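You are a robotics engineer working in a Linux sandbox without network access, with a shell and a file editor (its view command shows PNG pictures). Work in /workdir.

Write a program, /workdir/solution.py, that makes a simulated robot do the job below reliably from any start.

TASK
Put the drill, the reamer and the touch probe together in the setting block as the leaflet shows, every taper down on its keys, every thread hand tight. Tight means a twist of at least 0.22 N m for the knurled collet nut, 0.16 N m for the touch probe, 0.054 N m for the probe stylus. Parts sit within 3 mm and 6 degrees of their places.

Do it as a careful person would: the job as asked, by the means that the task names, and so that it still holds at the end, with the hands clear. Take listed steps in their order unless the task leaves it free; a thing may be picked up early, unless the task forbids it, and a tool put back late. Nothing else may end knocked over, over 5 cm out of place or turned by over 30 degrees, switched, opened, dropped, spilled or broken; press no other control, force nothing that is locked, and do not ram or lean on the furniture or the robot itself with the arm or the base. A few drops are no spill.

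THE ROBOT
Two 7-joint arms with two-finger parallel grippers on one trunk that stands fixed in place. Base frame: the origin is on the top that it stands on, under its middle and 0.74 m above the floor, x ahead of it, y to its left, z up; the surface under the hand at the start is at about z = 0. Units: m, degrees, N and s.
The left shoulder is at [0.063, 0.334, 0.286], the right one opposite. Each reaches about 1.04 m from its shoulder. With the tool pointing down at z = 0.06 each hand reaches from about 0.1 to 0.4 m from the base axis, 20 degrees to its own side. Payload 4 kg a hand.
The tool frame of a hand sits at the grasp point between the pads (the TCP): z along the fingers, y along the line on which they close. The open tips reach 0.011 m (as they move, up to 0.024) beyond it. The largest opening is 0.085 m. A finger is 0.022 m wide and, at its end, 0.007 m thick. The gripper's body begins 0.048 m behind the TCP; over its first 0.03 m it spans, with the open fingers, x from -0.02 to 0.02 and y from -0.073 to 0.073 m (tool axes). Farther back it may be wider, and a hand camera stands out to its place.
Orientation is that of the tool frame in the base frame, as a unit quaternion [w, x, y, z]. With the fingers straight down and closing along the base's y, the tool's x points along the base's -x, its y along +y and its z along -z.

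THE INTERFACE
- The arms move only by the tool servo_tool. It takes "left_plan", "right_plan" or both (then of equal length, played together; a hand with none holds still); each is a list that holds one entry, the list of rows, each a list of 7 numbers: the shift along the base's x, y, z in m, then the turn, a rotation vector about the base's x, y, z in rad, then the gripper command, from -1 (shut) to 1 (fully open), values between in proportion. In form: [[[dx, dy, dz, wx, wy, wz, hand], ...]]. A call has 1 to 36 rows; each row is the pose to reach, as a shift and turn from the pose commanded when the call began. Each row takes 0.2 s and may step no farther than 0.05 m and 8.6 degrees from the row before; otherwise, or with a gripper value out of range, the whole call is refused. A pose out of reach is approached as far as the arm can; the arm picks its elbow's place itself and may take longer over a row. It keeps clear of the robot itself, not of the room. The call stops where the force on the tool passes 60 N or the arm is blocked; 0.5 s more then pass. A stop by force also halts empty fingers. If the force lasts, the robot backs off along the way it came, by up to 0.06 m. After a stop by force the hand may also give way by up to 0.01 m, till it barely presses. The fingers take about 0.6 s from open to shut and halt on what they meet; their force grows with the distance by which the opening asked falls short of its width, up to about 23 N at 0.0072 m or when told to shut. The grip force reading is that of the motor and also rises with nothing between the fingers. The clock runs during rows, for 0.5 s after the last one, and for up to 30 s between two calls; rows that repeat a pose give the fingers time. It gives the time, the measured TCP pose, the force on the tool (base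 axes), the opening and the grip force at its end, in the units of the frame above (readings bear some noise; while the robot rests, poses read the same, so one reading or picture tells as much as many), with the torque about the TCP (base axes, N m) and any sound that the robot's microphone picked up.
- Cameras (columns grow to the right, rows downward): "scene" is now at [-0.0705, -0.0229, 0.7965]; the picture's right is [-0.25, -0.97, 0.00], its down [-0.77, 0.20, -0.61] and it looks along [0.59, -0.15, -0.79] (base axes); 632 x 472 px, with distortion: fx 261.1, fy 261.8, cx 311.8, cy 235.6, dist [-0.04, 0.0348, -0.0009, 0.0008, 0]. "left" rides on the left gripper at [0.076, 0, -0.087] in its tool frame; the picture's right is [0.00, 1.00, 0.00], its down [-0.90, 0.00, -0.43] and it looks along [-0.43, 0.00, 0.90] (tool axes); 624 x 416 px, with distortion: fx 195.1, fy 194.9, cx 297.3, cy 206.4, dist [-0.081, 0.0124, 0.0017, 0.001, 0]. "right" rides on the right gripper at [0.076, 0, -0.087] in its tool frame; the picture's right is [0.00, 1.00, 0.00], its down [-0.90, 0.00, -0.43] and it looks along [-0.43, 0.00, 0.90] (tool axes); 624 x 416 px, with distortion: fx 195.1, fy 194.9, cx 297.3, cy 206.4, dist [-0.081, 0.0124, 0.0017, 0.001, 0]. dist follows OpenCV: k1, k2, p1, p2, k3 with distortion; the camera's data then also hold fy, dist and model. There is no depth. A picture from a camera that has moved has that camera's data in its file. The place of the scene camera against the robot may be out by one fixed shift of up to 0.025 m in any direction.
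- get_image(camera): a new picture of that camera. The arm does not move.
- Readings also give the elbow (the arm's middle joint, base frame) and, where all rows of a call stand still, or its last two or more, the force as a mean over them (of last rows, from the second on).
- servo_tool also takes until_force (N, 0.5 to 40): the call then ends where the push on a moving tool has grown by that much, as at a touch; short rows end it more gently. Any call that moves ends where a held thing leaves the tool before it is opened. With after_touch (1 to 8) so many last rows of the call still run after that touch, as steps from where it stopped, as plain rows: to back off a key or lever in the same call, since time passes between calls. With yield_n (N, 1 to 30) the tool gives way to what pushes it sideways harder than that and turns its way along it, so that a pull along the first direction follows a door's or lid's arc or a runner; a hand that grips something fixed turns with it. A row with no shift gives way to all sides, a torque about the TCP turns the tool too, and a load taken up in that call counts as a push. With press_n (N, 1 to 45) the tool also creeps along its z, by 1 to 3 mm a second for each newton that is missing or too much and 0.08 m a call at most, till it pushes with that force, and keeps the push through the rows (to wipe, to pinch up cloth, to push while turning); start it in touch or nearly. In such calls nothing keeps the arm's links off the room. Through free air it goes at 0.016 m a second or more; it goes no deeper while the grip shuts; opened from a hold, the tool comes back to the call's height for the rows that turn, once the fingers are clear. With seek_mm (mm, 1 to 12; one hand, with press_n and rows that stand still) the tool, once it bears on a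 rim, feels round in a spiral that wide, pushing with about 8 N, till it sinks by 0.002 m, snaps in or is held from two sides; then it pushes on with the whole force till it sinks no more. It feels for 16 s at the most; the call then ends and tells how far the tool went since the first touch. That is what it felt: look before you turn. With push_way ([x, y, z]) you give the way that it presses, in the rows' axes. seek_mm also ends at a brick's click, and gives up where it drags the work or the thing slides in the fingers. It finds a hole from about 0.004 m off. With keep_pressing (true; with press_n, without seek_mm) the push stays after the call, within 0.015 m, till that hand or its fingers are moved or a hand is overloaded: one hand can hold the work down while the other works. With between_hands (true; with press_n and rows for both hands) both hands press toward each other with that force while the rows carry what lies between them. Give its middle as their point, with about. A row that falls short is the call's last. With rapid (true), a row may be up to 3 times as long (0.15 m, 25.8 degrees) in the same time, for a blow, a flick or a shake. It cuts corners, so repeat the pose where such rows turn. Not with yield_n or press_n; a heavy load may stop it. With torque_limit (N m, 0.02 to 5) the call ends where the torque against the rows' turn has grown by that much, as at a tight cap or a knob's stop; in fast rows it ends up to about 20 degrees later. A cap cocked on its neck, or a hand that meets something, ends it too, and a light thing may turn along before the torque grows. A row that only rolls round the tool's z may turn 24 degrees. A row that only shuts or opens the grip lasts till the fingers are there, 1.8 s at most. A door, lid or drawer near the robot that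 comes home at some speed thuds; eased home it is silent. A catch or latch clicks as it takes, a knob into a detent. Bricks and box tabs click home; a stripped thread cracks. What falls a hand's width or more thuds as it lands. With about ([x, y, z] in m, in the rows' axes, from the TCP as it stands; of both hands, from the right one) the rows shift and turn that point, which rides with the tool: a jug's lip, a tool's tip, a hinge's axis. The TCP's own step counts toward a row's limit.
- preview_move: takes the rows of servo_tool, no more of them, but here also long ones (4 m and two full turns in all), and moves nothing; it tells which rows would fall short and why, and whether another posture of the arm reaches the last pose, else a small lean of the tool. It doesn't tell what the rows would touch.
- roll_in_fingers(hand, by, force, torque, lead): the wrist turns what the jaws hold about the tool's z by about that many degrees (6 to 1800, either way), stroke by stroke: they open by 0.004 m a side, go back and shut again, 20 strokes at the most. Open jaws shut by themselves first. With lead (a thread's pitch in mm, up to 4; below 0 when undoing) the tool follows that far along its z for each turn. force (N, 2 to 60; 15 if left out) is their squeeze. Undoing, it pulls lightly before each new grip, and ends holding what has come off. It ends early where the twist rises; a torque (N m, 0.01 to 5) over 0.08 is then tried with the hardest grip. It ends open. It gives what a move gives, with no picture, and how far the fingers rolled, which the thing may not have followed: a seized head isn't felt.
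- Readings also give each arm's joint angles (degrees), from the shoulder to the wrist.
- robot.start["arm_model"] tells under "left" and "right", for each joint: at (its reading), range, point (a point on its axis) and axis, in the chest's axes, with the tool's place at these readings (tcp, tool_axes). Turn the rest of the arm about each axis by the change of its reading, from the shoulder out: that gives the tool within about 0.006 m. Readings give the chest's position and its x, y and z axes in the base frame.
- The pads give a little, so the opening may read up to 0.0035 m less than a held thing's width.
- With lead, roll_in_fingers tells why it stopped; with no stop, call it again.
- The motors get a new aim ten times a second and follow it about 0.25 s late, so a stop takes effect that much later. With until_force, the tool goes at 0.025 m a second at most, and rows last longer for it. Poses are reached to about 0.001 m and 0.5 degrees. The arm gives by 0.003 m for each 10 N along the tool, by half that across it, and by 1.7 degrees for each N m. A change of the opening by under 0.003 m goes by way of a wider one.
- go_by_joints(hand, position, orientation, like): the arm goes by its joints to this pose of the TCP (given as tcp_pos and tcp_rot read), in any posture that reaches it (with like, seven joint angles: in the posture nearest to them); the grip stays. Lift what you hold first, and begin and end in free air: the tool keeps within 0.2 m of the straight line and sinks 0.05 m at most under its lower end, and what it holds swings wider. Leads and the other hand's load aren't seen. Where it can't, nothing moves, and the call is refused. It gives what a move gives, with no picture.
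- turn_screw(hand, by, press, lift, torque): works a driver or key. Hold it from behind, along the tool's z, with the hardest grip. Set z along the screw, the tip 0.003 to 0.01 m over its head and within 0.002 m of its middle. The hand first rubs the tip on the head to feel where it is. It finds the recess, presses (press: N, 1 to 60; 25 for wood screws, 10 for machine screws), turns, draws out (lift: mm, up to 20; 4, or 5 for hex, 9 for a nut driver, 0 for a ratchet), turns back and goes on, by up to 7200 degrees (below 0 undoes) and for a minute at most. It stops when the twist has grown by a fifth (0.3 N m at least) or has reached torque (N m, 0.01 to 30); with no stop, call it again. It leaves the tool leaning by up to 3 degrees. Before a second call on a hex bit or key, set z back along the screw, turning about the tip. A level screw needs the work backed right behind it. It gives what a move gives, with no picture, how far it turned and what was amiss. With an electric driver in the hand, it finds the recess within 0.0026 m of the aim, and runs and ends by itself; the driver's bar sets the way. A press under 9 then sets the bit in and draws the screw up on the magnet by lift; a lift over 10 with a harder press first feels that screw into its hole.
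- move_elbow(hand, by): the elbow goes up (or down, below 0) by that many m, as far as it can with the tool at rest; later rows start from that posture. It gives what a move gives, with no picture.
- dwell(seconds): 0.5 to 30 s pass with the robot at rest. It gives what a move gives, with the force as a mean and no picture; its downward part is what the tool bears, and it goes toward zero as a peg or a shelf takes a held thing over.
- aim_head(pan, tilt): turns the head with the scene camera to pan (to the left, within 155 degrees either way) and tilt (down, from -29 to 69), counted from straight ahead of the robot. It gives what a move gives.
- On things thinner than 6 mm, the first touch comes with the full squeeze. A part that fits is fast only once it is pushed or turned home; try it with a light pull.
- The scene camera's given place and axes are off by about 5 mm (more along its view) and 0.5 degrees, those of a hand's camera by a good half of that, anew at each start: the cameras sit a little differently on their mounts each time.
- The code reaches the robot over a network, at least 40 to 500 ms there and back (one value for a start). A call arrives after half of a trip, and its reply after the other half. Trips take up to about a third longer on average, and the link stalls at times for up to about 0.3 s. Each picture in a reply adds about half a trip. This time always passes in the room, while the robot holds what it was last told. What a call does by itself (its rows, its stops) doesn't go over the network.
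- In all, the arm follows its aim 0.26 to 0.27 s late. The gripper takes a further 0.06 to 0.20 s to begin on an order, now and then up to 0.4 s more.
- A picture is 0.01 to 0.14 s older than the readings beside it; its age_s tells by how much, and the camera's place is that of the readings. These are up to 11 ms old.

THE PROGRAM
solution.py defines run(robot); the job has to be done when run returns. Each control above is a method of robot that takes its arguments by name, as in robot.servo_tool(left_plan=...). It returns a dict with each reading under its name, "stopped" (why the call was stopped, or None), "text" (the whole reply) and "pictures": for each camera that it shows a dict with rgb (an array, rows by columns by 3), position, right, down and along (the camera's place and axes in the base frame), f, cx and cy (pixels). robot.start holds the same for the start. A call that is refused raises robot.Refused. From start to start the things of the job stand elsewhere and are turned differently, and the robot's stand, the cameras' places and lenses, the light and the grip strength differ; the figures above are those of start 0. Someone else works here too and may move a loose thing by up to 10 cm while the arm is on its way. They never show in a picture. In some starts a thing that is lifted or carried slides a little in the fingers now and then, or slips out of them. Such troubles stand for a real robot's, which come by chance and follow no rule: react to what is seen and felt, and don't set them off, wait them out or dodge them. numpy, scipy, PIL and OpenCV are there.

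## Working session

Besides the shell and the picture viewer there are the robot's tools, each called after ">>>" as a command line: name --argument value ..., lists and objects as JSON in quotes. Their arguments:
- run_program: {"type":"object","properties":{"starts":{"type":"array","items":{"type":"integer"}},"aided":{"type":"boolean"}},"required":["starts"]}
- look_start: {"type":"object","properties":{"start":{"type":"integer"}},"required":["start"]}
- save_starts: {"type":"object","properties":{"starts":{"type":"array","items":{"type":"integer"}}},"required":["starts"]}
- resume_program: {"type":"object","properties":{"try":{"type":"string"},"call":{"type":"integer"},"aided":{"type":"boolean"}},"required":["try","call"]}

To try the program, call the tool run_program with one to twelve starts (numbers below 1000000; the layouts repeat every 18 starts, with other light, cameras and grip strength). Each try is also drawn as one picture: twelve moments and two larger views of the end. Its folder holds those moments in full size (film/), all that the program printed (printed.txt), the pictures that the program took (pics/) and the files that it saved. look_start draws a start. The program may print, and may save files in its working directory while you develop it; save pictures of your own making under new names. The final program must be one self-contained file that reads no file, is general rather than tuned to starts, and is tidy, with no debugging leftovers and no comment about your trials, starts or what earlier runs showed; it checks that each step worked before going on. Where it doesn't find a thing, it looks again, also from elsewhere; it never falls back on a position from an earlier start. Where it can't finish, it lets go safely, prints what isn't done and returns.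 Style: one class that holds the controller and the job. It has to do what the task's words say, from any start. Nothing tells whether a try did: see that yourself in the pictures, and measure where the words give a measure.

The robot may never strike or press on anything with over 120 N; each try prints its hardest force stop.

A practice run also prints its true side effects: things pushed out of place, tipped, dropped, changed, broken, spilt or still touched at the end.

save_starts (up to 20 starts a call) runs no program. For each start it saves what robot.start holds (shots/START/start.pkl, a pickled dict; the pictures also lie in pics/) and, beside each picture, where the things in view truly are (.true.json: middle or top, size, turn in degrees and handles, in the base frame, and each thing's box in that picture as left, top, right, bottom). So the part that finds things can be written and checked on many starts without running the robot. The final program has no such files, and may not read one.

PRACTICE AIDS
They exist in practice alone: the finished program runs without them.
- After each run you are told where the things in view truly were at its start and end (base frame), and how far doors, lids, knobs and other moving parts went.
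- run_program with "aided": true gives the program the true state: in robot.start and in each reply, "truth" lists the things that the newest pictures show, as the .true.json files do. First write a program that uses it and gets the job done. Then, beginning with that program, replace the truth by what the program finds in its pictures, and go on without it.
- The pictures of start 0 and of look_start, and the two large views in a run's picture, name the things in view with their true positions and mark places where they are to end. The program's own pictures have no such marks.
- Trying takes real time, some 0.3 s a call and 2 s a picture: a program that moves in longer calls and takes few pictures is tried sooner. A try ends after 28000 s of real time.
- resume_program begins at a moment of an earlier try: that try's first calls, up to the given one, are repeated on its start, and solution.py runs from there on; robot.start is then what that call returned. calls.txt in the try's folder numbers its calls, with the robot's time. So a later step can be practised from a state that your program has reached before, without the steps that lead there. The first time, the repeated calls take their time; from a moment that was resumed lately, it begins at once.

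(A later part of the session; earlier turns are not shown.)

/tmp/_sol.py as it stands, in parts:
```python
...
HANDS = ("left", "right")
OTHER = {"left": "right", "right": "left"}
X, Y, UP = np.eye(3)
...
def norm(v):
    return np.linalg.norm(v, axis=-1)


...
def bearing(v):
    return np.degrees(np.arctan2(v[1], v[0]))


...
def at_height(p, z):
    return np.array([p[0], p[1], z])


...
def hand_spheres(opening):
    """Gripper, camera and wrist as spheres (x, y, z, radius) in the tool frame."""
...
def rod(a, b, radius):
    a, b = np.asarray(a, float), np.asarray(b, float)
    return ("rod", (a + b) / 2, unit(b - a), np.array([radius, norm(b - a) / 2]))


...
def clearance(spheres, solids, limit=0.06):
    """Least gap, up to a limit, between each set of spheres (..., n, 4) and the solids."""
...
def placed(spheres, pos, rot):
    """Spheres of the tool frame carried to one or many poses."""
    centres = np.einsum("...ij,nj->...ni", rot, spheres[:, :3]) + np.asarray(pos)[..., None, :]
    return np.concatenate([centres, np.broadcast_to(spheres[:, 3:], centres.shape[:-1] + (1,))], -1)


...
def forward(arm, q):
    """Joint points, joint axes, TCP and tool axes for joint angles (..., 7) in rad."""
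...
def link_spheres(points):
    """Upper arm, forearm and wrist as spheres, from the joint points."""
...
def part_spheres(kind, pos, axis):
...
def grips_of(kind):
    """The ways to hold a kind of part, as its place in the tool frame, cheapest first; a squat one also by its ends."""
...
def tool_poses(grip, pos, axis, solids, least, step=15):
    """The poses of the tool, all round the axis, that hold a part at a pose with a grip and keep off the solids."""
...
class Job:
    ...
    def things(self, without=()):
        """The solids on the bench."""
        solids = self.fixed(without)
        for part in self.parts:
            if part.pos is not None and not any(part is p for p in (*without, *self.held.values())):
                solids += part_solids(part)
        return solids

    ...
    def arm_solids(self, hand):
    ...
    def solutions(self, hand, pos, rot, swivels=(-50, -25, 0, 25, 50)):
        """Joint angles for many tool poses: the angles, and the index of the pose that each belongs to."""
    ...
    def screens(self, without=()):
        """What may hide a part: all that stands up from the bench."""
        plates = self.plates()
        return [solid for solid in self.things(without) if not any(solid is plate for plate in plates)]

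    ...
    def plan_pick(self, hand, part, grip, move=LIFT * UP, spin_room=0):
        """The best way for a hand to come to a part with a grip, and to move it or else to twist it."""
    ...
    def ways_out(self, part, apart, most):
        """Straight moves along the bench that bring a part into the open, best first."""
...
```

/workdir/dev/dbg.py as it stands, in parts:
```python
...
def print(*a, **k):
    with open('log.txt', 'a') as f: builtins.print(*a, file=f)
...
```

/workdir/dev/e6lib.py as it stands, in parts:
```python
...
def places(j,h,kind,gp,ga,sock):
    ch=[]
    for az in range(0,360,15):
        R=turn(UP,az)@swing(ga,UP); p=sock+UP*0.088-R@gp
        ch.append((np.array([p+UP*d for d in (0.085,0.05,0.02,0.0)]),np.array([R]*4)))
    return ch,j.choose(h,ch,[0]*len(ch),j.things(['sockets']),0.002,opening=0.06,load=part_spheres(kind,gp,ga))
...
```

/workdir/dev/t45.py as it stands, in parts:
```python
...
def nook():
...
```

```bash
cd /workdir/dev; cat f_sight.py; cat h_run.txt
```

```text
    def use(self, hand):
        """Makes room for one hand to work."""
        self.park(OTHER[hand])
        self.active = hand

    # ------------------------------------------------------------ taking pictures

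    def view_of(self, camera, picture):
        view = make_view(picture)
        view.camera = camera
        mount(view, self.mounts[camera])
        robot = self.trunk[:3]
        for hand in HANDS:
            solids = self.arm_solids(hand)
            robot = robot + (solids[:3] + gripper_solids(*self.pose(hand), self.gap(hand)) if hand == camera else solids)
        view.hidden = cover(view, robot)
        paint(view, self.work, self.things())
        return view

    def snap(self, camera):
        return self.view_of(camera, self.call("get_image", camera=camera)["pictures"][camera])

    def look(self, hand, point, distance, slant, others=(), without=()):
        """Takes a picture of a point, at a slant and from another side than other views; a list of it, or empty."""
        rot = attitudes((0, 20, 35, 50))
        rays = rot @ unit(np.array([-0.15, 0, 1]))
        beams = point - rays[:, None] * np.linspace(0.02, distance, 16)[:, None]
        gap = clearance(np.pad(beams, ((0, 0), (0, 0), (0, 1))), self.things(without) + self.trunk)
        cost = 5 * ramp(gap, 0.02, 0) + np.abs(angle_between(rays, -UP) - slant) / 15
        cost += self.random.uniform(0, 0.3, len(cost))
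        for view in others:
            cost += 3 * ramp(angle_between(rays, point - view.eye), 50, 10) + (1 + rot[:, :, 1] @ view.axes[0]) / 2
        for far in distance * np.array([1, 1.15, 1.5]):
            chains = [(p[None], r[None]) for p, r in zip(point - far * rays - rot @ CAMERA, rot)]
            best = self.choose(hand, chains, cost, self.things(), 0.015)
            if best and self.try_travel(hand, best.first):
                return [self.snap(hand)]
        return []

    def survey(self, hand, grid, need, count, height):
        """Takes the pictures from a height that show most of the places in need of it; lessens that need."""
        views = []
        spots = ground_grid(self.work, self.places["block"][1], 0.6, 0.4, 0.1).reshape(-1, 3) + height * UP
        spots[:, :2] += self.random.uniform(-0.03, 0.03, 2)
        rot = np.array([turn(UP, yaw) @ DOWN for yaw in range(0, 360, 45)] * len(spots))
        eyes = np.repeat(spots, 8, 0)
        local = np.einsum("nij,nmi->nmj", rot, grid - eyes[:, None])
        ahead, aside = -local[..., 0] / local[..., 2], np.abs(local[..., 1]) / local[..., 2]
        shown = ramp(ahead, -0.36, -0.25) * ramp(ahead, 0.65, 0.5) * ramp(aside, 1.35, 0.7)
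        taken = np.zeros(len(eyes))
        for _ in range(count):
            gain = shown @ need
            cost = taken - 8 * gain / max(gain.max(), 1e-6)
            some = np.argsort(cost)[:400]
            chains = [(p[None], r[None]) for p, r in zip(eyes[some] - rot[some] @ CAMERA, rot[some])]
            best = self.choose(hand, chains, cost[some], self.things(), 0.012)
            if best is None:
                break
            index = some[best.index]
            taken += 3 * ramp(norm(eyes - eyes[index]), 0.2, 0)
            if self.try_travel(hand, best.first):
                views.append(self.snap(hand))
                clear = np.float32((1 - views[-1].hidden) * (1 - cover(views[-1], self.screens(), 0)))
                need *= 1 - 0.6 * shown[index] * seen_at(views[-1], clear, grid + 0.02 * UP)
        return views

    # ------------------------------------------------------------ the block and the things round it

    def put(self, name, values):
        """Notes where a fixture stands."""
        pos, rot = at_height(values, 0), spin(UP, values[2])
        self.places[name] = pos, rot
        self.fixtures[name] = fixture_solids(name, pos, rot)
        if name == "block":
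            self.work = pos
            self.walls = [box(pos + rot @ (0, WALL + 0.5 - proud, 3 + low), rot, (3, 0.5, 3))
                          for proud, low in ((0.001, 0), (0.038, 0.1))]

    def place(self, name):
        pos, rot = self.places[name]
        return np.array([pos[0], pos[1], np.arctan2(rot[1, 0], rot[0, 0])])

    def socket(self, index, height):
        return self.work + SOCKETS[index] * self.places["block"][1][:, 0] + height * UP

    def spot(self, views, colour, height, reach):
        """Places on the bench, and which of them are within a reach of where a colour shows at a height."""
        grid = ground_grid(self.work, np.eye(3), 0.8, 0.8, 0.004)
        seen = np.max([seen_at(view, colour_map(view, colour), grid + height * UP) for view in views], 0)
        return grid[::3, ::3], ndimage.maximum_filter(seen, int(reach / 0.002) | 1)[::3, ::3] > 0.4

    def find_block(self, views):
        """Looks for the block anywhere; its back is where the pegboard shows."""
        unmask(views, [])
        grid, keys = self.spot(views, ORANGE, 0.084, 0.11)
        plate = self.spot(views, TEAL, 0.012, 0.024)[1]
        values, score = max((find_fixture("block", [view], grid[keys & plate], np.radians(np.arange(0, 180, 7.5)))
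                             for view in views), key=lambda fit: fit[1])
        print("block", score)  # DEBUG
        if score < 0.3:
            return False
        pos, rot = at_height(values, 0), spin(UP, values[2])
        wall = ground_grid(pos + 0.25 * UP, rot[:, [0, 2]], 0.5, 0.12, 0.04)
        sides = [sum(seen_at(view, colour_map(view, TEAL), wall + side * (WALL - 0.01) * rot[:, 1]).mean() for view in views)
                 for side in (1, -1)]
        if max(sides) < 0.1 + 2 * min(sides):
            return False
        self.put("block", values + (0, 0, np.pi * np.argmax(sides)))
        return True

    def find_fixtures(self, views, reach=None, lead=-1.0):
        """Finds the carrier, the leaflet and the board: anywhere, or near where they were if they fit better by a lead."""
        for name, turns in (("carrier", 90), ("leaflet", 45), ("board", 90)):
            unmask(views, [s for other in self.places if other != name for s in self.fixtures[other][1:]])
            pos, rot = self.places["block"]
            grid, yaw = ground_grid(pos, rot, 0.65, 0.36, 0.018), self.place("block")[2]
            if reach is not None and name in self.places:
                grid, yaw, turns = ground_grid(*self.places[name], reach, reach, 0.018), self.place(name)[2], 30
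            values, score = find_fixture(name, views, grid.reshape(-1, 3), yaw + np.radians(np.arange(-turns, turns, 10)))
            print(name, values, score)  # DEBUG
            before = fixture_score(name, views, self.place(name)[None], 1)[0] if name in self.places else 0
            if score > max(0.42, before + lead):
                self.put(name, values)

    def calibrate(self, views):
        """Finds how the hand cameras really sit on their mounts, from where they show the sockets and the cups."""
        def landmarks(values):
            return [(kind, at_height(place, 0) + spin(UP, place[2]) @ offset)
                    for name, place in zip(names, values[12:].reshape(-1, 3)) for kind, offset in LANDMARKS[name]]

        def misses(values):
            points, out = landmarks(values), [values[:12] / np.tile(np.repeat([0.003, 0.005], 3), 2) * 0.3]
            for view, index, pixel in marks:
                mount(view, values[:12].reshape(2, 6)[HANDS.index(view.camera)])
                out.append(project(view, points[index][1])[0] - pixel)
            return np.concatenate(out + [(values[12:] - start[12:]) * 5])

        names = [name for name in LANDMARKS if name in self.places]
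        values = start = np.concatenate([self.mounts[hand] for hand in HANDS] + [self.place(name) for name in names])
        unmask(views, self.fixtures.get("leaflet", []))
        for spread, levels in ((0.004, (2, 1, 1, 0, 0, 0, 0)), (0.0015, (1, 0, 0, 0, 0, 0))):
            marks = []
            for view, (index, (kind, top)) in product(views, enumerate(landmarks(values))):
                foot, distance = at_height(top, 0), norm(view.eye - top)
                if distance < 0.5 and in_sight(kind, view, foot, UP) > 0.85:
                    foot = fit_part(kind, [view], foot, UP, shifts((X, Y), spread), levels)[0]
                    if judge(kind, [view], foot, UP, 0.01) > 0.12:
                        marks.append((view, index, project(view, at_height(foot, top[2]))[0]))
            values = least_squares(misses, values, loss="soft_l1", f_scale=0.4, x_scale=0.003).x
            print("calibration", len(marks), np.sqrt(np.mean(misses(values) ** 2)), values[:12] * 1000)  # DEBUG
            self.mounts.update(zip(HANDS, values[:12].reshape(2, 6)))
            for view in views:
                mount(view, self.mounts[view.camera])
        if len(marks) < 6:
            raise Setback("the sockets were not seen well enough")
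        for name, place in zip(names, values[12:].reshape(-1, 3)):
            self.put(name, place)

    def explore(self):
        """Finds the block and all things round it, and sets the cameras right."""
        views = [self.snap(camera) for camera in ("scene", *HANDS)]
        for pan in (0, -35, 35, -70, 70, None):
            if self.find_block(views):
                break
            if pan is None:
                raise Setback("the setting block was not found")
            self.call("aim_head", pan=pan, tilt=50)
            views.append(self.snap("scene"))
        pos, rot = self.places["block"]
        self.unknown = [box(pos + 0.135 * UP, rot, (1.5, 1.5, 0.135))]
        for hand in HANDS:
            self.shift(hand, max(0, 0.33 - self.pose(hand)[0][2]) * UP)
        grid = ground_grid(pos, rot, 0.55, 0.34, 0.05).reshape(-1, 3)
        need = 1 + 2 * ramp(norm(grid - pos), 0.3, 0.1)
        views = [view for view in views if view.camera in HANDS]
        for hand in sorted(HANDS, key=lambda hand: norm(self.pose(hand)[0] - pos)):
            self.use(hand)
            for _ in range(3):
                if len(self.places) < 4:
                    views += self.survey(hand, grid, need, 2, 0.4)
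                    unmask(views, [])
                    near = ground_grid(pos, rot, 0.05, 0.04, 0.01).reshape(-1, 3)
                    self.put("block", find_fixture("block", views, near, self.place("block")[2:])[0])
                    self.find_fixtures(views)
            if "leaflet" in self.places:
                self.unknown = []
                views += self.survey(hand, grid, need, 4, 0.29)
                close = self.look(hand, self.socket(1, 0.08), 0.19, 15, [], ["block"])
                views += close + self.look(hand, self.socket(1, 0.08), 0.19, 15, close, ["block"])
        self.unknown = []
        self.calibrate(views)
        self.find_fixtures(views, 0.036)
        self.find_parts(views, self.work, 0.55, 0.33)

    # ------------------------------------------------------------ finding the parts

    def plates(self):
        return [self.fixtures[name][0] for name in self.places if name != "leaflet"]

    def ground(self, points):
        """The height of the bench or of the plate that lies on it."""
        height = np.zeros(np.shape(points)[:-1])
        for _, centre, rot, half in self.plates():
            height = np.maximum(height, 2 * half[2] * (np.abs((points - centre) @ rot) < half)[..., :2].all(-1))
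        return height

    def resting(self, kind, middles, axes):
        """The height of the middle of a part that rests on the bench or on the plates."""
        steps, heights = section(kind)[0] - middle_of(kind), []
        for some in np.array_split(np.c_[middles, axes][:, None], len(axes) // 4000 + 1):
            heights.append((self.ground(some[..., :3] + steps[:, None] * some[..., 3:]) + sags(kind, some[:, 0, 3:])).max(-1))
        return np.concatenate(heights)

    def fit_loose(self, kind, views, pos, axis, levels):
        """Refines the pose of a part that stands or lies about; it most likely rests in one of its usual ways."""
        def unlikely(p, a):
            middles = p + middle_of(kind) * a
            air, over = middles[:, 2] - sags(kind, a).max(-1), middles[:, 2] - self.resting(kind, middles, a)
            lean = np.abs(np.degrees(np.arcsin(a[:, 2:])) - RESTS[kind]).min(-1)
            return 40 * np.maximum(-air, 0) + weight * (ramp(np.minimum(air, np.abs(over)), 0, 0.002) + ramp(lean, 1, 4))

        if upright(axis):
            return fit_part(kind, views, pos, axis, shifts((X, Y), 0.002), levels)
        weight = 0.03 if clearance(part_spheres(kind, pos, axis), self.fixed()) > 0.005 else 0.008
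        return fit_part(kind, views, pos, axis, shifts((X, Y, UP), 0.002) + leans(across(axis), 0.05), levels, unlikely)

    def screens(self, without=()):
        """What may hide a part: all that stands up from the bench."""
        plates = self.plates()
        return [solid for solid in self.things(without) if not any(solid is plate for plate in plates)]

    def focus(self, views, without=()):
        """Masks all that is known in the views, but for some parts."""
        unmask(views, self.screens(without), self.plates())

    def belief(self, kind, pos):
        """What the sight of a part counts for at a place; less each time it has come to nothing there or near by."""
        apart = np.array([norm(place - pos) for other, place in self.letdowns if other == kind])
        return 0.82 ** np.sum(apart < 0.025) * 0.93 ** np.sum(apart < 0.15)

    def rest_poses(self, kind, grid):
        """Groups of poses for a part at some places: one for each way it rests, and one where it leans on a plate."""
        for rises in [(rise,) for rise in RESTS[kind]] + [LEANS]:
            axes = np.concatenate([turn(UP, [0] if abs(rise) == 90 else np.arange(0, 360, 12)) @ turn(Y, -rise) @ X
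                                   for rise in rises if abs(rise) < 50 or kind in SQUAT or rises != LEANS])
            axis, middles = np.tile(axes, (len(grid), 1)), np.repeat(grid, len(axes), 0)
            if rises == LEANS:
                reach = 0.5 * np.ptp(section(kind)[0]) * unit(axis * (1, 1, 0))
                astride = self.ground(middles + reach) != self.ground(middles - reach)
                axis, middles = axis[astride], middles[astride]
                middles[:, 2] = sags(kind, axis).max(-1)
            else:
                middles[:, 2] = self.resting(kind, middles, axis)
            if len(axis):
                yield middles - middle_of(kind) * axis, axis

    def search(self, kind, views, middle, half_x, half_y):
        """The best poses for a kind of part that is loose in an area, as (score, position, axis)."""
        def polished(pos, axis, levels):
            pos, axis = self.fit_loose(kind, views, *((pos, axis) if upright(axis) else slide(kind, views, pos, axis)), levels)
            possible = has_room(kind, pos, axis, solids) and (upright(axis) or abs(axis[2]) < 0.992)
            return possible * judge(kind, views, pos, axis) * self.belief(kind, pos), pos, axis

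        large = kind in HOLDERS
        solids, found = self.screens() + self.trunk[:1], []
        grid = ground_grid(at_height(middle, 0), self.places["block"][1], half_x, half_y, 0.008 if large else 0.005)
        edges = bustle(views, grid + (self.ground(grid)[..., None] + HULLS[kind][:, 2].max()) * UP)
        grid = grid[(edges > 0.08) & (ndimage.maximum_filter(edges, 5) > 0.14)]
        grid = grid[clearance(np.c_[grid + 0.028 * UP, np.zeros(len(grid))][:, None], solids) > 0.002]
        grid = grid[(grid - self.work) @ self.places["block"][1][:, 1] < WALL]
        for pos, axis in self.rest_poses(kind, grid):
            scores = merit(part_sums(kind, views, pos, axis, 2 if large else 1, 48), 1, 0.4)
            found += [polished(row[:3], row[3:], (1, 1, 1, 0, 0))
                      for row in peaks(np.c_[pos, axis], scores, (0.02, 0.02, 1, 0.6, 0.6, 0.25), 5)]
        found.sort(key=lambda fit: -fit[0])
        found += [polished(*fit[1:], (1, 1, 1, 0, 0, 0, 0, 0, 0)) for fit in found[:5]]
        return sorted(found, key=lambda fit: -fit[0])

    def find_tools(self, views):
        """Looks for the missing tools in the holes of the board."""
        self.focus(views)
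        pos, rot = self.places["board"]
        fits = []
        for part, y in product(self.parts, HOLES):
            if part.pos is None and part.kind in HOLE_FLOORS:
                start, shape = pos + y * rot[:, 1] + HOLE_FLOORS[part.kind] * UP, "sunk " + part.kind
                fit = fit_part(shape, views, start, UP, shifts((X, Y), 0.002), (1, 1, 0, 0, 0, 0))[0]
                fits.append((judge(shape, views, fit, UP) * self.belief(part.kind, fit), part, fit))
        for score, part, fit in sorted(fits, key=lambda fit: -fit[0]):
            print("   hole", part.kind, round(score, 2), fit)  # DEBUG
            if part.pos is None and score > LEAST[part.kind] and has_room(part.kind, fit, UP, self.screens()):
                part.pos, part.axis = fit, UP

    def find_parts(self, views, middle, half_x, half_y):
        """Looks for the missing parts in an area."""
        if "board" in self.places:
            self.find_tools(views)
        for kind in RESTS:
            missing = [part for part in self.parts if part.kind == kind and part.pos is None]
            if missing:
                self.focus(views)
                for score, pos, axis in self.search(kind, views, middle, half_x, half_y):
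                    if missing and score > LEAST[kind] and has_room(kind, pos, axis, self.screens()):
                        part = missing.pop()
                        part.pos, part.axis = pos, axis
                        print("   found", kind, round(score, 2), self.miss(part))  # DEBUG

    def lose(self, part, last):
        part.pos, part.last = None, last
        self.unseat(part)

    def give_up(self, part):
        """Counts a part as missing where it seemed to be."""
        self.letdowns.append((part.kind, part.pos))
        self.lose(part, part.pos)

    def unseat(self, part):
        part.socket, part.tight, part.done, part.tries, part.rolled = None, False, False, 0, 0

    def loose(self):
        return [part for part in self.parts if part.pos is not None and part.socket is None]

    def sweep(self, middle, half_x, half_y, count, hands, height):
        """Surveys an area, checks the things that should be there and looks for the missing ones."""
        grid, views = ground_grid(at_height(middle, 0), self.places["block"][1], half_x, half_y, 0.05).reshape(-1, 3), []
        need = np.ones(len(grid))
        for hand in hands:
            self.use(hand)
            self.fingers(hand, FULL_OPENING)
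            views += self.survey(hand, grid, need, count, height)
        if views:
            self.find_fixtures(views, 0.126, 0.25)
            self.review(views, self.loose())
            self.find_parts(views, middle, half_x, half_y)

    def hunt(self, part, sockets):
        """Looks for a missing part: round where it last was, on some sockets, then all over the bench with both hands."""
        last, part.last = part.last, None
        level, hull = SEATS[part.kind].entered, HULLS[part.kind]
        self.unknown = [rod(self.socket(s, 0), self.socket(s, level + hull[-1, 1]), hull[:, 2].max()) for s in sockets]
        try:
            if last is not None:
                self.sweep(last, 0.16, 0.16, 4, [self.active], 0.27)
            for half_x, half_y, count in ((0.55, 0.33, 6), (0.8, 0.45, 8)):
                for socket in sockets:
                    if part.pos is None:
                        part.socket, part.pos, part.axis = socket, self.socket(socket, level), UP
                        self.measure(self.active, part)
                if part.pos is None and sockets:
                    self.sweep(self.work, half_x, half_y, count, [self.active, OTHER[self.active]], 0.3)
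        finally:
            self.unknown = []
        part.last = None
        if part.pos is None and sockets:
            self.letdowns.clear()

    def shape(self, part):
        in_board = part.kind in HOLE_FLOORS and upright(part.axis) and part.pos is not None and part.pos[2] > 0.002
        return "sunk " + part.kind if in_board or part.socket is not None else part.kind

    def refit(self, part, views):
        """The pose of a loose part after some views, and its score there."""
        self.focus(views, [part])
        fit = self.fit_loose(self.shape(part), views, part.pos, part.axis, (1, 1, 1, 0, 0, 0, 0, 0, 0))
        return *fit, judge(self.shape(part), views, *fit, 0.4)

    def tell_ends(self, part, views):
        """A drill or a reamer that lies about has much the same outline both ways round; its shank is the plain end."""
        if part.kind in CUTTERS and not upright(part.axis):
            self.focus(views, [part])
            ways = [(part.pos, part.axis), (part.pos + 2 * middle_of(part.kind) * part.axis, -part.axis)]
            print("   ends", [round(streakiness(part.kind, views, *way), 3) for way in ways])  # DEBUG
            part.pos, part.axis = min(ways, key=lambda way: streakiness(part.kind, views, *way))

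    def review(self, views, parts):
        """Counts as missing the parts whose places the views show well, but without them."""
        for part in parts:
            self.focus(views, [part])
            near = [view for view in views if norm(view.eye - part.pos) < 0.4]
            if sum(in_sight(self.shape(part), view, part.pos, part.axis) for view in near) > 1.4:
                score = self.refit(part, views)[2]
                print("   review", part.kind, round(score, 2))  # DEBUG
                if score < 0.7 * LEAST[part.kind]:
                    self.lose(part, part.pos)

    def observe(self, hand, part):
        """Looks at a loose part from close by and notes its pose; it may have been moved or be lost by then."""
        middle, before = part.pos + middle_of(part.kind) * part.axis, part.axis
        distance, views = 0.19 if part.kind in HOLDERS else 0.17, []
        for _ in range(2):
            views += self.look(hand, middle, distance, 30 if part.kind in HOLE_FLOORS else 22, views, [part])
        if not views:
            self.give_up(part)
            raise Setback(f"the {hand} camera cannot get near the {part.kind}")
        self.review(views, [other for other in self.loose() if other is not part and norm(other.pos - middle) < 0.15])
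        pos, axis, score = self.refit(part, views)
        if self.shape(part) == part.kind:
            self.lose(part, middle)
            self.focus(views)
            fits = [(judge(part.kind, views, pos, axis) * self.belief(part.kind, pos), pos, axis)]
            score, pos, axis = max(fits + self.search(part.kind, views, middle, 0.03, 0.03), key=lambda fit: fit[0])
        else:
            score *= self.belief(part.kind, pos)
        part.pos, part.axis = pos, axis
        self.tell_ends(part, views)
        print("   observed", part.kind, round(score, 2), self.miss(part))  # DEBUG
        if score < LEAST[part.kind]:
            self.give_up(part)
        if any(other.pos is None for other in self.parts):
            self.find_parts(views, middle, 0.13, 0.13)
        there = part.pos is not None and norm(part.pos + middle_of(part.kind) * part.axis - middle) < 0.03
        return views if there and part.axis @ before > 0.7 else []

    def measure(self, hand, part):
        """Looks at a part on its socket and notes how high it stands there, or that it is missing."""
        seat, shape, views = SEATS[part.kind], self.shape(part), []
        stack = [other for other in self.parts if other.socket == part.socket]
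        heights = np.arange(seat.home - 0.004, seat.entered + 0.02, 0.0005)
        poses = np.array([self.socket(part.socket, height) for height in heights])
        for _ in range(3):
            views += self.look(hand, poses[0] + (SUNK[part.kind] + 0.016) * UP, 0.16, 50, views, stack + ["block"])
            unmask(views, [])
            scores = merit(part_sums(shape, views, poses, np.tile(UP, (len(poses), 1)), 0, 240, (poses[0], UP)), 0.4, 0.25)
            best = np.argmax(scores)
            print("   measured", part.kind, round(scores[best], 2), round(heights[best], 4), self.miss(part, poses[best], UP))  # DEBUG
            if len(views) > 1 and best > 2 and scores[best] * self.belief(part.kind, poses[best]) > 0.9 * LEAST[part.kind]:
                part.pos, part.axis = poses[best], UP
                return
        self.lose(part, poses[0])
        if views:
            self.find_parts(views, poses[0], 0.13, 0.13)


def run(robot):
    Job(robot).work_through()
```

```bash
cd /workdir/dev; cat ed.py off.py | head -130; for r in 200 202 203 204 205 207 208; do tail -1 ../runs/031_start$r/calls.txt | cut -c1-120; done; ls ../runs/031_start211/pics | sed -n '100,180p' | tr '\n' ' '
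```

```text
def sub(f,a,b,n=1):
    s=open(f).read(); assert s.count(a)>=1,(f,a); assert n!=1 or s.count(a)==1,(f,a,s.count(a)); open(f,'w').write(s.replace(a,b))
def between(f,a,b,new):
    s=open(f).read(); i=s.index(a); k=s.index(b,i) if b else len(s); open(f,'w').write(s[:i]+new+s[k:])
A,B,C,D,F,G='a_geom.py','b_parts.py','c_motion.py','d_vision.py','f_sight.py','g_job.py'
"""offline helpers: from off import *"""
import sys,time,os; sys.path.insert(0,'/workdir/dev')
from vlib import load,sheet,pickle,json,glob
for f in ('a_geom.py','b_parts.py','d_vision.py','c_motion.py','f_sight.py','g_job.py'):
    if os.path.exists('/workdir/dev/'+f): pass
_src=''.join(open('/workdir/dev/'+f).read() for f in ('a_geom.py','b_parts.py','d_vision.py','c_motion.py','f_sight.py','g_job.py') if os.path.exists('/workdir/dev/'+f))
open('/tmp/_sol.py','w').write(_src); exec(compile(_src,'/tmp/_sol.py','exec'))
np.set_printoptions(precision=4, suppress=True, linewidth=200)
_d=open('/workdir/dev/dbg.py').read(); exec(_d[_d.index('_NAMES='):])
def show(view,s=1):
    return cv2.resize(np.uint8(view.rgb[:,:,::-1]),None,fx=s,fy=s,interpolation=cv2.INTER_CUBIC)
def dots(im,view,P,col=(0,255,0),s=1,r=1):
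    uv,d=project(view,np.asarray(P).reshape(-1,3))
    for (u,v) in (uv[d>0.01]+0.5)*s-0.5:
        if abs(u)<1e4 and abs(v)<1e4: cv2.circle(im,(int(u*16),int(v*16)),int(r*16),col,-1,cv2.LINE_AA,4)
def outline(view,kind,pos,axis,n=160):
    sight=view.eye-pos-middle_of(kind)*axis; side=unit(np.cross(axis,sight)+1e-9); F=np.stack([np.cross(side,axis),side,axis],-1)
    p=round_pattern(kind,np.round(angle_between(axis,sight)),round(norm(sight),2),n); return pos+p.points@F.T
def zoom(view,P,half,size,draw=()):
    uv,d=project(view,np.asarray(P,float)); s=size/(2*half/d*view.lens[0,0]); M=np.array([[s,0,size/2-s*uv[0]],[0,s,size/2-s*uv[1]]])
    im=cv2.warpAffine(np.uint8(view.rgb[:,:,::-1]),M,(size,size),flags=cv2.INTER_CUBIC)
    for Q,col in draw:
        for u,v in project(view,Q)[0]@M[:,:2].T+M[:,2]:
            if abs(u)<1e4 and abs(v)<1e4: cv2.circle(im,(int(u*16),int(v*16)),12,col,-1,cv2.LINE_AA,4)
    return im
def quat(q): return Rotation.from_quat([*q[1:],q[0]]).as_matrix()
class _R: pass
def replay(run,upto=99,calibrated=True):
    """Job + views from the dumps of a run"""
    n=int(run.split('start')[1]); fs=sorted(glob.glob(f'/workdir/runs/{run}/v*.pkl'))[:upto]
    ds=[pickle.load(open(f,'rb')) for f in fs]
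    r=_R(); r.start=dict(ds[0][1]); r.start['pictures']={d[2]:d[0] for d in ds[:3]}
    j=Job(r); views=[j.view_of(d[2],d[0]) for d in ds[:3]]; j.find_block(views); truth={}
    views=[]
    for d in ds:
        j.state.update(d[1])
        if d[2]!='scene': views.append(j.view_of(d[2],d[0]))
        for t in d[1].get('truth',[]): truth[(t['name'],round(t['centre'][0],2),round(t['centre'][1],2))]=t
    j.state['truth']=list(truth.values())
    return j,views,list(truth.values())
NAMES={'chuck':'collet chuck','shank':'probe shank','collet':'collet','nut':'knurled collet nut','probe':'touch probe','drill':'twist drill','reamer':'reamer','stylus':'probe stylus'}
def err(kind,pos,axis,truth):
    m=pos+middle_of(kind)*axis
    ts=[t for t in truth if t['name']==NAMES[kind]]
    if not ts: return None
    t=min(ts,key=lambda t:norm(m-t['centre']))
    return ((m-t['centre'])*1000).round(1).tolist(), round(float(angle_between(axis,UP))),t['tilt']
def ready(run):
    j,views,truth=replay(run)
    f=f'/tmp/{run}.cal'
    if not os.path.exists(f):
        j.find_fixtures(views); j.calibrate(views); j.find_fixtures(views,0.036); pickle.dump((j.places,j.mounts),open(f,'wb'))
    places,j.mounts=pickle.load(open(f,'rb'))
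    for k,(p,R) in places.items(): j.put(k,np.array([p[0],p[1],np.radians(bearing(R[:,0]))]))
    for v in views: mount(v,j.mounts[v.camera]); paint(v,j.work,j.things())
    j.focus(views)
    return j,views,truth
def true_fit(j,views,t):
    kind=[k for k in NAMES if NAMES[k]==t['name']][0]
    if t['tilt']<3: return kind,np.array(t['centre'])-middle_of(kind)*UP,UP
    axes=turn(UP,np.arange(0,360,5))@turn(Y,t['tilt']-90)@X; pos=np.array(t['centre'])-middle_of(kind)*axes
    i=np.argmax(merit(part_sums(kind,views,pos,axes,1,160),1,.3))
    return kind,*fit_loose(kind,views,pos[i],axes[i],0.002,(1,1,0,0,0,0))

RUNS=['016_start0','016_start4','016_start7','016_start9']+['017_start%d'%n for n in (1,2,3,5,6,8,10,11)]
def at_view(run,n):
    """Job as it was at view n of a run"""
    d0=pickle.load(open(f'/workdir/runs/{run}/v001.pkl','rb')); d=pickle.load(open(f'/workdir/runs/{run}/v{n:03d}.pkl','rb'))
    r=_R(); r.start=dict(d0[1]); j=Job(r); j.state.update(d[1]); e=d[3]
    j.mounts=e['mounts']; j.parts=e['parts']; j.held=e['held']; j.opening=e['opening']; j.active=e['active']
    for k,(p,R) in e['places'].items(): j.put(k,np.array([p[0],p[1],np.radians(bearing(R[:,0]))]))
    return j
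def get_view(j,run,n):
    d=pickle.load(open(f'/workdir/runs/{run}/v{n:03d}.pkl','rb')); old=dict(j.state); j.state.update(d[1]); v=j.view_of(d[2],d[0]); v.truth=d[1].get('truth',[]); v.state=d[1]; j.state=old; return v
def layout(n):
    """Job with all parts known, right after exploring"""
    f=f'/tmp/layout{n}.pkl'
    if not os.path.exists(f):
        run=[r for r in RUNS if r.endswith(f'start{n}')]
        if run:
            j,views,truth=ready(run[0]); j.parts=pickle.load(open(f'/tmp/{run[0]}.parts','rb'))
        else:
            for run in sorted(glob.glob(f'/workdir/runs/*_start{n}'))[::-1]:
                L=open(run+'/log.txt').read() if os.path.exists(run+'/log.txt') else ''
                if '\n== ' in L: break
            k=int(L[L.index('\n== '):].split('view ')[1].split()[0]); j=at_view(os.path.basename(run),k)
        pickle.dump((j.robot.start,j.state,j.places,[(p.kind,p.pos,p.axis) for p in j.parts]),open(f,'wb'))
    start,state,places,parts=pickle.load(open(f,'rb'))
    r=_R(); r.start=start; j=Job(r); j.state.update(state)
    for k,(p,R) in places.items(): j.put(k,np.array([p[0],p[1],np.radians(bearing(R[:,0]))]))
    for p,(k,pos,axis) in zip(j.parts,parts): assert p.kind==k; p.pos,p.axis=pos,axis
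    return j
def displace(j,p,rng,far=0.1):
    m0=p.pos+middle_of(p.kind)*p.axis
    for _ in range(200):
        m=m0+heading(rng.uniform(0,360))*rng.uniform(0.05,far); rise=rng.choice([r for r in RESTS[p.kind]][:2] if p.kind in HOLDERS else RESTS[p.kind][:1])
        ax=UP if rise==90 else turn(UP,rng.uniform(0,360))@turn(Y,-rise)@X
        m[2]=sags(p.kind,ax).max(); pos=m-middle_of(p.kind)*ax
        feet=[rod(at_height(a.shoulder,0),a.shoulder,0.06) for a in j.arms.values()]
        if clearance(part_spheres(p.kind,pos,ax),j.things([p])+j.trunk+j.walls+feet)>0.002: p.pos,p.axis=pos,ax; return True
def inhand(runs):
    for run in runs:
        L=open(f'/workdir/runs/{run}/log.txt').read().split('\n')
        for n in [int(L[i-1].split()[1]) for i,l in enumerate(L) if 'in hand' in l and 'view' in L[i-1]]:
            j=at_view(run,n); yield run,n,j,j.active,j.held[j.active],get_view(j,run,n)
433 1507.4 s go_by_joints
483 1466.8 s servo_tool
458 1518.0 s go_by_joints
506 1452.3 s go_by_joints
564 1720.6 s go_by_joints
545 1801.8 s go_by_joints
477 1439.6 s servo_tool
228_right.png 230_right.json 230_right.png 234_right.json 234_right.png 239_right.json 239_right.png 242_right.json 242_right.png 247_right.json 247_right.png 249_right.json 249_right.png 251_right.json 251_right.png 253_right.json 253_right.png 256_right.json 256_right.png 258_right.json 258_right.png 265_left.json 265_left.png 268_left.json 268_left.png 271_left.json 271_left.png 273_left.json 273_left.png 276_left.json 276_left.png 279_left.json 279_left.png 282_left.json 282_left.png 288_left.json 288_left.png 291_left.json 291_left.png 295_left.json 295_left.png 297_left.json 297_left.png 299_left.json 299_left.png 303_left.json 303_left.png 309_left.json 309_left.png 315_left.json 315_left.png 318_left.json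 318_left.png 327_right.json 327_right.png 329_right.json 329_right.png 331_right.json 331_right.png 333_right.json 333_right.png 336_right.json 336_right.png 338_right.json 338_right.png 342_right.json 342_right.png 346_right.json 346_right.png 350_right.json 350_right.png 355_right.json 355_right.png 359_right.json 359_right.png 361_right.json 361_right.png 363_right.json 363_right.png 368_right.json 368_right.png 
```

View /workdir/runs/031_start211/pics/208_right.png

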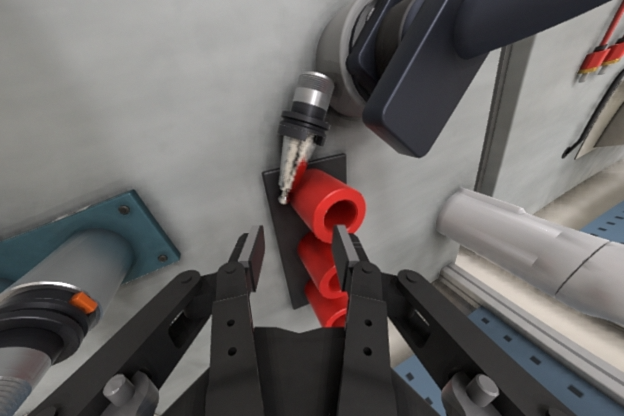

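```bash
cd /workdir/dev; ls ../runs/031_start211 ; head -c 2500 ../runs/031_start211/printed.txt; cat > /tmp/n1.py <<'E'
from t45 import *
j,p=nook()
print('places',{k:(v[0].round(3),round(bearing(v[1][:,0]))) for k,v in j.places.items()})
print('part',p.pos,p.axis,'gap trunk',[round(float(clearance(part_spheres(p.kind,p.pos,p.axis),[s])),4) for s in j.trunk],'screens',clearance(part_spheres(p.kind,p.pos,p.axis),j.screens([p])))
others=j.things([p])
for g in grips_of('chuck'):
    pos,rot=tool_poses(g,p.pos,p.axis,others,0.0003)
    if not len(pos): continue
    sp=placed(hand_spheres(g.width+0.007),pos,rot)
    a=clearance(sp,others); b=clearance(sp,j.trunk[:2]); c=clearance(sp,j.trunk[2:])
    k=np.argmax(np.minimum(a,b-0.008))
    print(g.hold,g.height,g.tilt,round(g.cost,1),len(pos),'things %.4f trunk %.4f neck %.4f'%(a[k],b[k],c[k]),rot[k][:,2].round(2))
E
PYTHONPATH=. timeout 250 python /tmp/n1.py
```

```text
calls.txt
film
film.png
pics
printed.txt
solution.py
Not done (it does not come right): chuck on socket 2, collet on socket 1, collet on socket 2, drill on socket 1, reamer on socket 2, nut on socket 1, nut on socket 2, probe on socket 3, stylus on socket 3.Traceback (most recent call last):
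  File "/tmp/n1.py", line 1, in <module>
    from t45 import *
  File "/workdir/dev/t45.py", line 1, in <module>
    from off import *
  File "/workdir/dev/off.py", line 3, in <module>
    from vlib import load,sheet,pickle,json,glob
  File "/workdir/dev/vlib.py", line 1, in <module>
    import numpy as np, cv2, pickle, json, glob, sys
ModuleNotFoundError: No module named 'cv2'
```

```bash
cd /workdir/dev; cat > n2.py <<'E'
from t45 import *
j,p=nook()
moves=j.ways_out(p,0.029,5); print([m.round(3) for m in moves])
others=j.things([p])
def parts_of_room(self,hand,q,solids,opening):
    points, _, pos, rot = forward(self.arms[hand], q)
    tool = placed(hand_spheres(opening), pos, rot)
    links = link_spheres(points)
    robot = self.trunk + self.arm_solids(OTHER[hand])[:1 if OTHER[hand] not in self.parked else None]
    foot = self.arms[hand].shoulder
    own = [rod(at_height(foot, 0), at_height(foot, 0.34), 0.055)]
    upper = tool[..., :, None, :3] - links[..., None, :8, :3]
    return np.array([clearance(tool, solids + self.walls), (tool[..., 2] - tool[..., 3]).min(-1) + 0.001,
                clearance(tool, robot[:2] + own) - 0.008, clearance(tool, robot[2:]) - 0.02,
                (norm(upper) - tool[..., 3:] - 0.056).min((-1, -2)) - 0.015,
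                clearance(links[..., 2:, :], solids) - 0.012, (links[..., 2] - links[..., 3]).min(-1) - 0.015,
                clearance(links, robot + self.walls, 0.09) - 0.022, clearance(links[..., 11:, :], own) - 0.01])
print('things floor trunk neck upper linkthings linkfloor linkrobot linkown')
for g in grips_of('chuck'):
    pos,rot=tool_poses(g,p.pos,p.axis,others,0.0003)
    if not len(pos): continue
    sp=placed(hand_spheres(g.width+0.007),pos,rot)
    ok=np.minimum(clearance(sp,others),clearance(sp,j.trunk[:2])-0.003)>0
    if not ok.any(): continue
    for hand in HANDS:
        q,idx=j.solutions(hand,pos[ok],rot[ok],(-100,-75,-50,-25,0,25,50,75,100))
        if not len(q): print(g.hold,g.height,g.tilt,round(g.cost,1),hand,'no IK'); continue
        R=parts_of_room(j,hand,q,others,g.width+0.007); k=np.argmax(R.min(0))
        q0,_=j.solutions(hand,pos[ok],rot[ok])
        print(g.hold,g.height,g.tilt,round(g.cost,1),hand,len(q),len(q0),(R[:,k]*1000).round(),np.degrees(q[k]).round())
E
timeout 250 python n2.py
```

```text
[array([-0.021, -0.098,  0.   ]), array([-0.05 , -0.087,  0.   ]), array([ 0.01 , -0.099,  0.   ]), array([-0.015, -0.068,  0.   ]), array([ 0.015, -0.068,  0.   ])]
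things floor trunk neck upper linkthings linkfloor linkrobot linkown
2 -0.014 90 4.0 left 9 5 [  0.   2.  -1.  40. 230.  48. 168.  20.  50.] [85. 51.  0. 91.  4. 69. 80.]
2 -0.014 90 4.0 right no IK
2 -0.014 90 4.0 left 9 5 [  0.   2.  -1.  40. 230.  48. 168.  20.  50.] [  85.   51.    0.   91.    4.   69. -100.]
2 -0.014 90 4.0 right no IK
2 -0.057 90 4.0 left 3 3 [  0.  12.  51.  35. 176.  48.  91.   1.  50.] [ 79.  74.   0.  56.   4. 109.  85.]
2 -0.057 90 4.0 right no IK
2 -0.014 90 5.4 left 18 10 [  1.   5.  -1.  40. 230.  48. 171.  18.  50.] [85. 51.  0. 90.  4. 69. 80.]
2 -0.014 90 5.4 right no IK
2 -0.014 90 5.4 left 18 10 [  1.   5.  -1.  40. 230.  48. 171.  18.  50.] [  85.   51.    0.   90.    4.   69. -100.]
2 -0.014 90 5.4 right no IK
2 -0.057 90 5.4 left 3 3 [  1.  12.  51.  34. 176.  48.  91.   1.  50.] [ 79.  75.   0.  56.   4. 110.  85.]
2 -0.057 90 5.4 right no IK
2 -0.014 90 6.4 left 21 13 [  2.   8.  -1.  40. 229.  48. 174.  16.  50.] [85. 51.  0. 90.  4. 70. 80.]
2 -0.014 90 6.4 right no IK
2 -0.014 90 6.4 left 21 13 [  2.   8.  -1.  40. 229.  48. 174.  16.  50.] [  85.   51.    0.   90.    4.   70. -100.]
2 -0.014 90 6.4 right no IK
2 -0.057 90 6.4 left 3 3 [  2.  13.  51.  34. 175.  48.  92.   1.  50.] [ 79.  75.   0.  56.   4. 110.  85.]
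2 -0.057 90 6.4 right no IK
2 -0.057 75 6.7 left 3 3 [  1.   9.  46.  -9. 173.  48.  81. -76.  50.] [ 86.  76.   0.  56.  14. 110.  85.]
2 -0.057 75 6.7 right no IK
2 -0.057 75 6.7 left 3 3 [  1.   9.  46.  -9. 173.  48.  81. -76.  50.] [ 86.  76.   0.  56.  14. 110. -95.]
2 -0.057 75 6.7 right no IK
2 -0.014 90 7.2 left 36 20 [  3.  10.  -1.  40. 229.  48. 176.  15.  50.] [85. 51.  0. 89.  4. 70. 80.]
2 -0.014 90 7.2 right no IK
2 -0.014 90 7.2 left 36 20 [  3.  10.  -1.  40. 229.  48. 176.  15.  50.] [  85.   51.    0.   89.    4.   70. -100.]
2 -0.014 90 7.2 right no IK
2 -0.057 90 7.2 left 3 3 [  3.  13.  52.  34. 174.  48.  92.   1.  50.] [ 79.  75.   0.  55.   4. 110.  85.]
2 -0.057 90 7.2 right no IK
2 -0.057 75 7.5 left 3 3 [  2.  10.  48.  -9. 172.  48.  82. -74.  50.] [ 86.  76.   0.  56.  14. 111.  85.]
2 -0.057 75 7.5 right no IK
2 -0.057 75 7.5 left 3 3 [  2.  10.  48.  -9. 172.  48.  82. -75.  50.] [ 86.  76.   0.  56.  14. 111. -95.]
2 -0.057 75 7.5 right no IK
2 -0.034 55 8.1 left 8 4 [  0.  10.  -3.  26. 152.  48.  94.  -3.  50.] [131. 101.  95.  74. -44. 109. 134.]
2 -0.034 55 8.1 right no IK
2 -0.034 55 8.1 left 8 4 [  0.  10.  -3.  26. 184.  48.  94.  -3.  50.] [131. 101.  95.  74. -44. 109. -46.]
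2 -0.034 55 8.1 right no IK
2 -0.057 145 9.0 left 8 4 [  2.   5.  52.  40. 197.  24.  69.  68.  50.] [ 51.  73.   0.  68. -28. 101. -87.]
2 -0.057 145 9.0 right 9 5 [  2.   5.  52.  40. 206.  24.  69.  68.  50.] [164. -93. 114. 110.  26.  56. -11.]
```

```bash
cd /workdir/dev; cat cfg_res.py; cat build.sh; cat dbg.py | head -60; cat e9.py; cat brief.sh story.sh; sed -n '60,100p' ../runs/031_start211/calls.txt; sed -n '200,240p' ../runs/031_start211/calls.txt
```

```text
RUN='029_start10'; VIEW=126; PASSES=4
#!/bin/bash
cd /workdir/dev; cat a_geom.py b_parts.py d_vision.py c_motion.py f_sight.py $(ls g_job.py h_steps.py 2>/dev/null) "$@" > ../solution.py; python -c "import ast;ast.parse(open('/workdir/solution.py').read())"


import pickle, time, traceback
np.set_printoptions(precision=4, suppress=True, linewidth=200)
import builtins
say = builtins.print
def print(*a, **k):
    with open('log.txt', 'a') as f: builtins.print(*a, file=f)
_call = Job.call
def _logged(self, name, **k):
    try:
        r = _call(self, name, **k)
    except Exception as e:
        print('   !!', name, str(e)[:200]); raise
    self.ncall = getattr(self, 'ncall', 0) + 1
    h = k.get('hand') or ('left' if 'left_plan' in k else 'right' if 'right_plan' in k else None)
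    if h:
        opts = {a: (round(b,3) if isinstance(b,float) else b) for a, b in k.items() if not a.endswith('_plan') and a not in ('hand', 'position', 'orientation', 'like')}
        extra = {a: (b[:150] if isinstance(b,str) else b) for a, b in r.items() if not a.startswith(('left_', 'right_', 'chest', 'head', 'left j', 'right j')) and a not in ('text', 't', 'pictures', 'truth') and b is not None}
        rows = k.get(h + '_plan')
        what = f"{len(rows[0])}r {np.round(np.array(rows[0][-1][:3])*1000,1).tolist()} {np.degrees(norm(np.array(rows[0][-1][3:6]))):.0f}d" if rows else name
        print(f"   #{self.ncall} t{r['t']} {h[0]} {what} {opts or ''} -> {np.round(np.array(r[h+'_tcp_pos'])*1000,1).tolist()} F{r[h+'_force']} Mz{r[h+'_moment'][2]} o{r[h+'_opening']*1000:.1f} {extra or ''}".replace(', ',','), flush=True)
    return r
Job.call = _logged

_view_of = Job.view_of
def _dump(self, camera, picture):  # DUMP
    self.nview = getattr(self, 'nview', 0) + 1
    pickle.dump((picture, {k: v for k, v in self.state.items() if k != 'pictures'}, camera, dict(mounts=dict(self.mounts), places=dict(self.places), parts=self.parts, held=self.held, opening=self.opening, active=self.active)), open(f'v{self.nview:03d}.pkl', 'wb'))
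    print(f'   view {self.nview} {camera}')
    return _view_of(self, camera, picture)
Job.view_of = _dump

_NAMES={'chuck':'collet chuck','shank':'probe shank','collet':'collet','nut':'knurled collet nut','probe':'touch probe','drill':'twist drill','reamer':'reamer','stylus':'probe stylus'}
def _miss(self,part,pos=None,axis=None,rot=np.eye(3)):
    pos=part.pos if pos is None else pos; axis=part.axis if axis is None else axis
    m=pos+middle_of(part.kind)*axis
    ts=[t for t in self.state.get('truth',[]) if t['name']==_NAMES[part.kind]]
    if not ts: return f'at {(m*1000).round(1).tolist()} tilt {angle_between(axis,UP):.0f}'
    t=min(ts,key=lambda t:norm(m-t['centre']))
    return f"err {((m-t['centre'])@rot*1000).round(1).tolist()} tilt {angle_between(axis,UP):.0f}/{t['tilt']}"
Job.miss=_miss

def _inspect(self, hand):
    part, view = self.held[hand], self.snap(hand)
    (tcp, rot), (pos, axis) = self.pose(hand), self.carry_pose(hand)
    print("   in hand", part.kind, part.grip.tilt, round(getattr(part.grip,'cost',0), 1), "believed", self.miss(part, pos, axis, rot))
Job.inspect_grip=_inspect

def run(robot):
    j=Job(robot)
    t=time.process_time()
    try: j.work_through()
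    except Exception: say(traceback.format_exc()[-700:])
    L=open('log.txt').read()
    say('done',sum(p.done for p in j.parts),'cpu',round(time.process_time()-t),'setbacks',L.count('SETBACK'),L.strip().split('\n')[-1][:200])
#!/bin/bash
# brief.sh RUN [from] [to]: short story of a run
awk -v a=${2:-0} -v b=${3:-1e9} '/^== /{t=$2} t>=a && t<=b' /workdir/runs/$1/log.txt | grep -v '^   #' | grep '^== \|SETBACK\|INJECT\|found\|plan \|observed\|measured\|!!\|Error' | sed -E 's/^ +//; s/stopped.*the held thing left.*/SLIP/; s/^== ([0-9]+)\.[0-9] [0-9]+/@\1/; s/\.[0-9]([],])/\1/g; s/, /,/g; s/plan_//; s/ tilt / /; s/observed/obs/; s/measured/meas/; s/SETBACK/!/' | cut -c1-110 | uniq | tr '\n' ';'; echo
#!/bin/bash
# story.sh RUN: only the passes round trouble
./brief.sh $1 $2 $3 | sed -E 's/meas [a-z]+ -?0\.[01][0-9]* [^;]*;/m;/g' | tr '@' '\n' | awk '/INJECT|!|found/{n=3} n>0{n--; printf "@%s",$0; next} {printf "."}' | sed -E 's/! injected ;//g; s/ err / /g; s/INJECT //g; s/-0([],])/0\1/g'; echo
60 172.9 s servo_tool
61 173.2 s get_image
62 176.0 s go_by_joints
63 177.8 s servo_tool
64 178.1 s get_image
65 180.2 s servo_tool
66 184.1 s servo_tool
67 184.4 s get_image
68 189.9 s servo_tool
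69 190.2 s get_image
70 202.4 s servo_tool
71 205.1 s go_by_joints
72 208.3 s go_by_joints
73 210.8 s go_by_joints
74 216.8 s servo_tool
75 219.2 s go_by_joints
76 219.6 s get_image
77 227.7 s go_by_joints
78 229.3 s servo_tool
79 229.6 s get_image
80 236.0 s servo_tool
81 240.4 s go_by_joints
82 248.2 s go_by_joints
83 248.6 s get_image
84 251.8 s servo_tool
85 253.2 s servo_tool
86 254.5 s servo_tool
87 256.1 s servo_tool
88 258.1 s servo_tool
89 259.8 s servo_tool
90 266.2 s go_by_joints
91 267.9 s servo_tool
92 269.1 s servo_tool
93 270.4 s servo_tool
94 271.8 s servo_tool
95 274.6 s servo_tool
96 277.9 s servo_tool
97 279.4 s servo_tool
98 281.3 s servo_tool
99 286.4 s servo_tool
100 288.3 s servo_tool
200 654.8 s get_image
201 658.1 s go_by_joints
202 665.8 s go_by_joints
203 666.1 s get_image
204 669.7 s servo_tool
205 674.4 s servo_tool
206 677.2 s servo_tool
207 677.6 s get_image
208 680.9 s servo_tool
209 681.3 s get_image
210 686.3 s servo_tool
211 686.7 s get_image
212 696.9 s go_by_joints
213 697.2 s get_image
214 700.8 s go_by_joints
215 704.1 s go_by_joints
216 704.5 s get_image
217 708.9 s go_by_joints
218 709.2 s get_image
219 714.6 s servo_tool
220 717.0 s go_by_joints
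221 718.6 s servo_tool
222 725.5 s servo_tool
223 730.1 s servo_tool
224 730.4 s get_image
225 734.7 s servo_tool
226 737.6 s servo_tool
227 737.9 s get_image
228 742.5 s servo_tool
229 748.2 s go_by_joints
230 748.5 s get_image
231 752.0 s servo_tool
232 752.4 s get_image
233 755.8 s servo_tool
234 756.1 s get_image
235 763.2 s go_by_joints
236 765.4 s servo_tool
237 765.8 s get_image
238 785.5 s servo_tool
239 789.8 s servo_tool
240 790.1 s get_image
```

```bash
cd /workdir/dev; cat > n3.py <<'E'
from t45 import *
j,p=nook()
t=time.process_time()
holds=[(hand,grip) for grip,hand in product(grips_of(p.kind),HANDS) if j.plan_pick(hand,p,grip,0*UP)]
print(len(holds),[(h,g.height,g.tilt,round(g.cost,1)) for h,g in holds],time.process_time()-t)
moves=j.ways_out(p,0.015,30); print(len(moves))
for m in moves:
    t=time.process_time()
    picks=[pick for hand,grip in holds[:12] if (pick:=j.plan_pick(hand,p,grip,m))]
    print(m.round(3),[(k.hand,k.grip.height,k.grip.tilt,round(k.cost,1)) for k in picks],round(time.process_time()-t,1))
E
timeout 250 python n3.py
```

```text
0 [] 18.663960052
19
[-0.021 -0.098  0.   ] [] 0.0
[-0.041 -0.091  0.   ] [] 0.0
[-0.  -0.1  0. ] [] 0.0
[-0.059 -0.081  0.   ] [] 0.0
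[-0.015 -0.068  0.   ] [] 0.0
[ 0.015 -0.068  0.   ] [] 0.0
[ 0.021 -0.098  0.   ] [] 0.0
[ 0.081 -0.059  0.   ] [] 0.0
[-0.035 -0.061  0.   ] [] 0.0
[ 0.035 -0.061  0.   ] [] 0.0
[ 0.05  -0.087  0.   ] [] 0.0
[ 0.067 -0.074  0.   ] [] 0.0
[-0.009 -0.044  0.   ] [] 0.0
[ 0.052 -0.047  0.   ] [] 0.0
[-0.026 -0.036  0.   ] [] 0.0
[ 0.018 -0.041  0.   ] [] 0.0
[-0.008 -0.024  0.   ] [] 0.0
[ 0.036 -0.026  0.   ] [] 0.0
[ 0.02  -0.015  0.   ] [] 0.0
```

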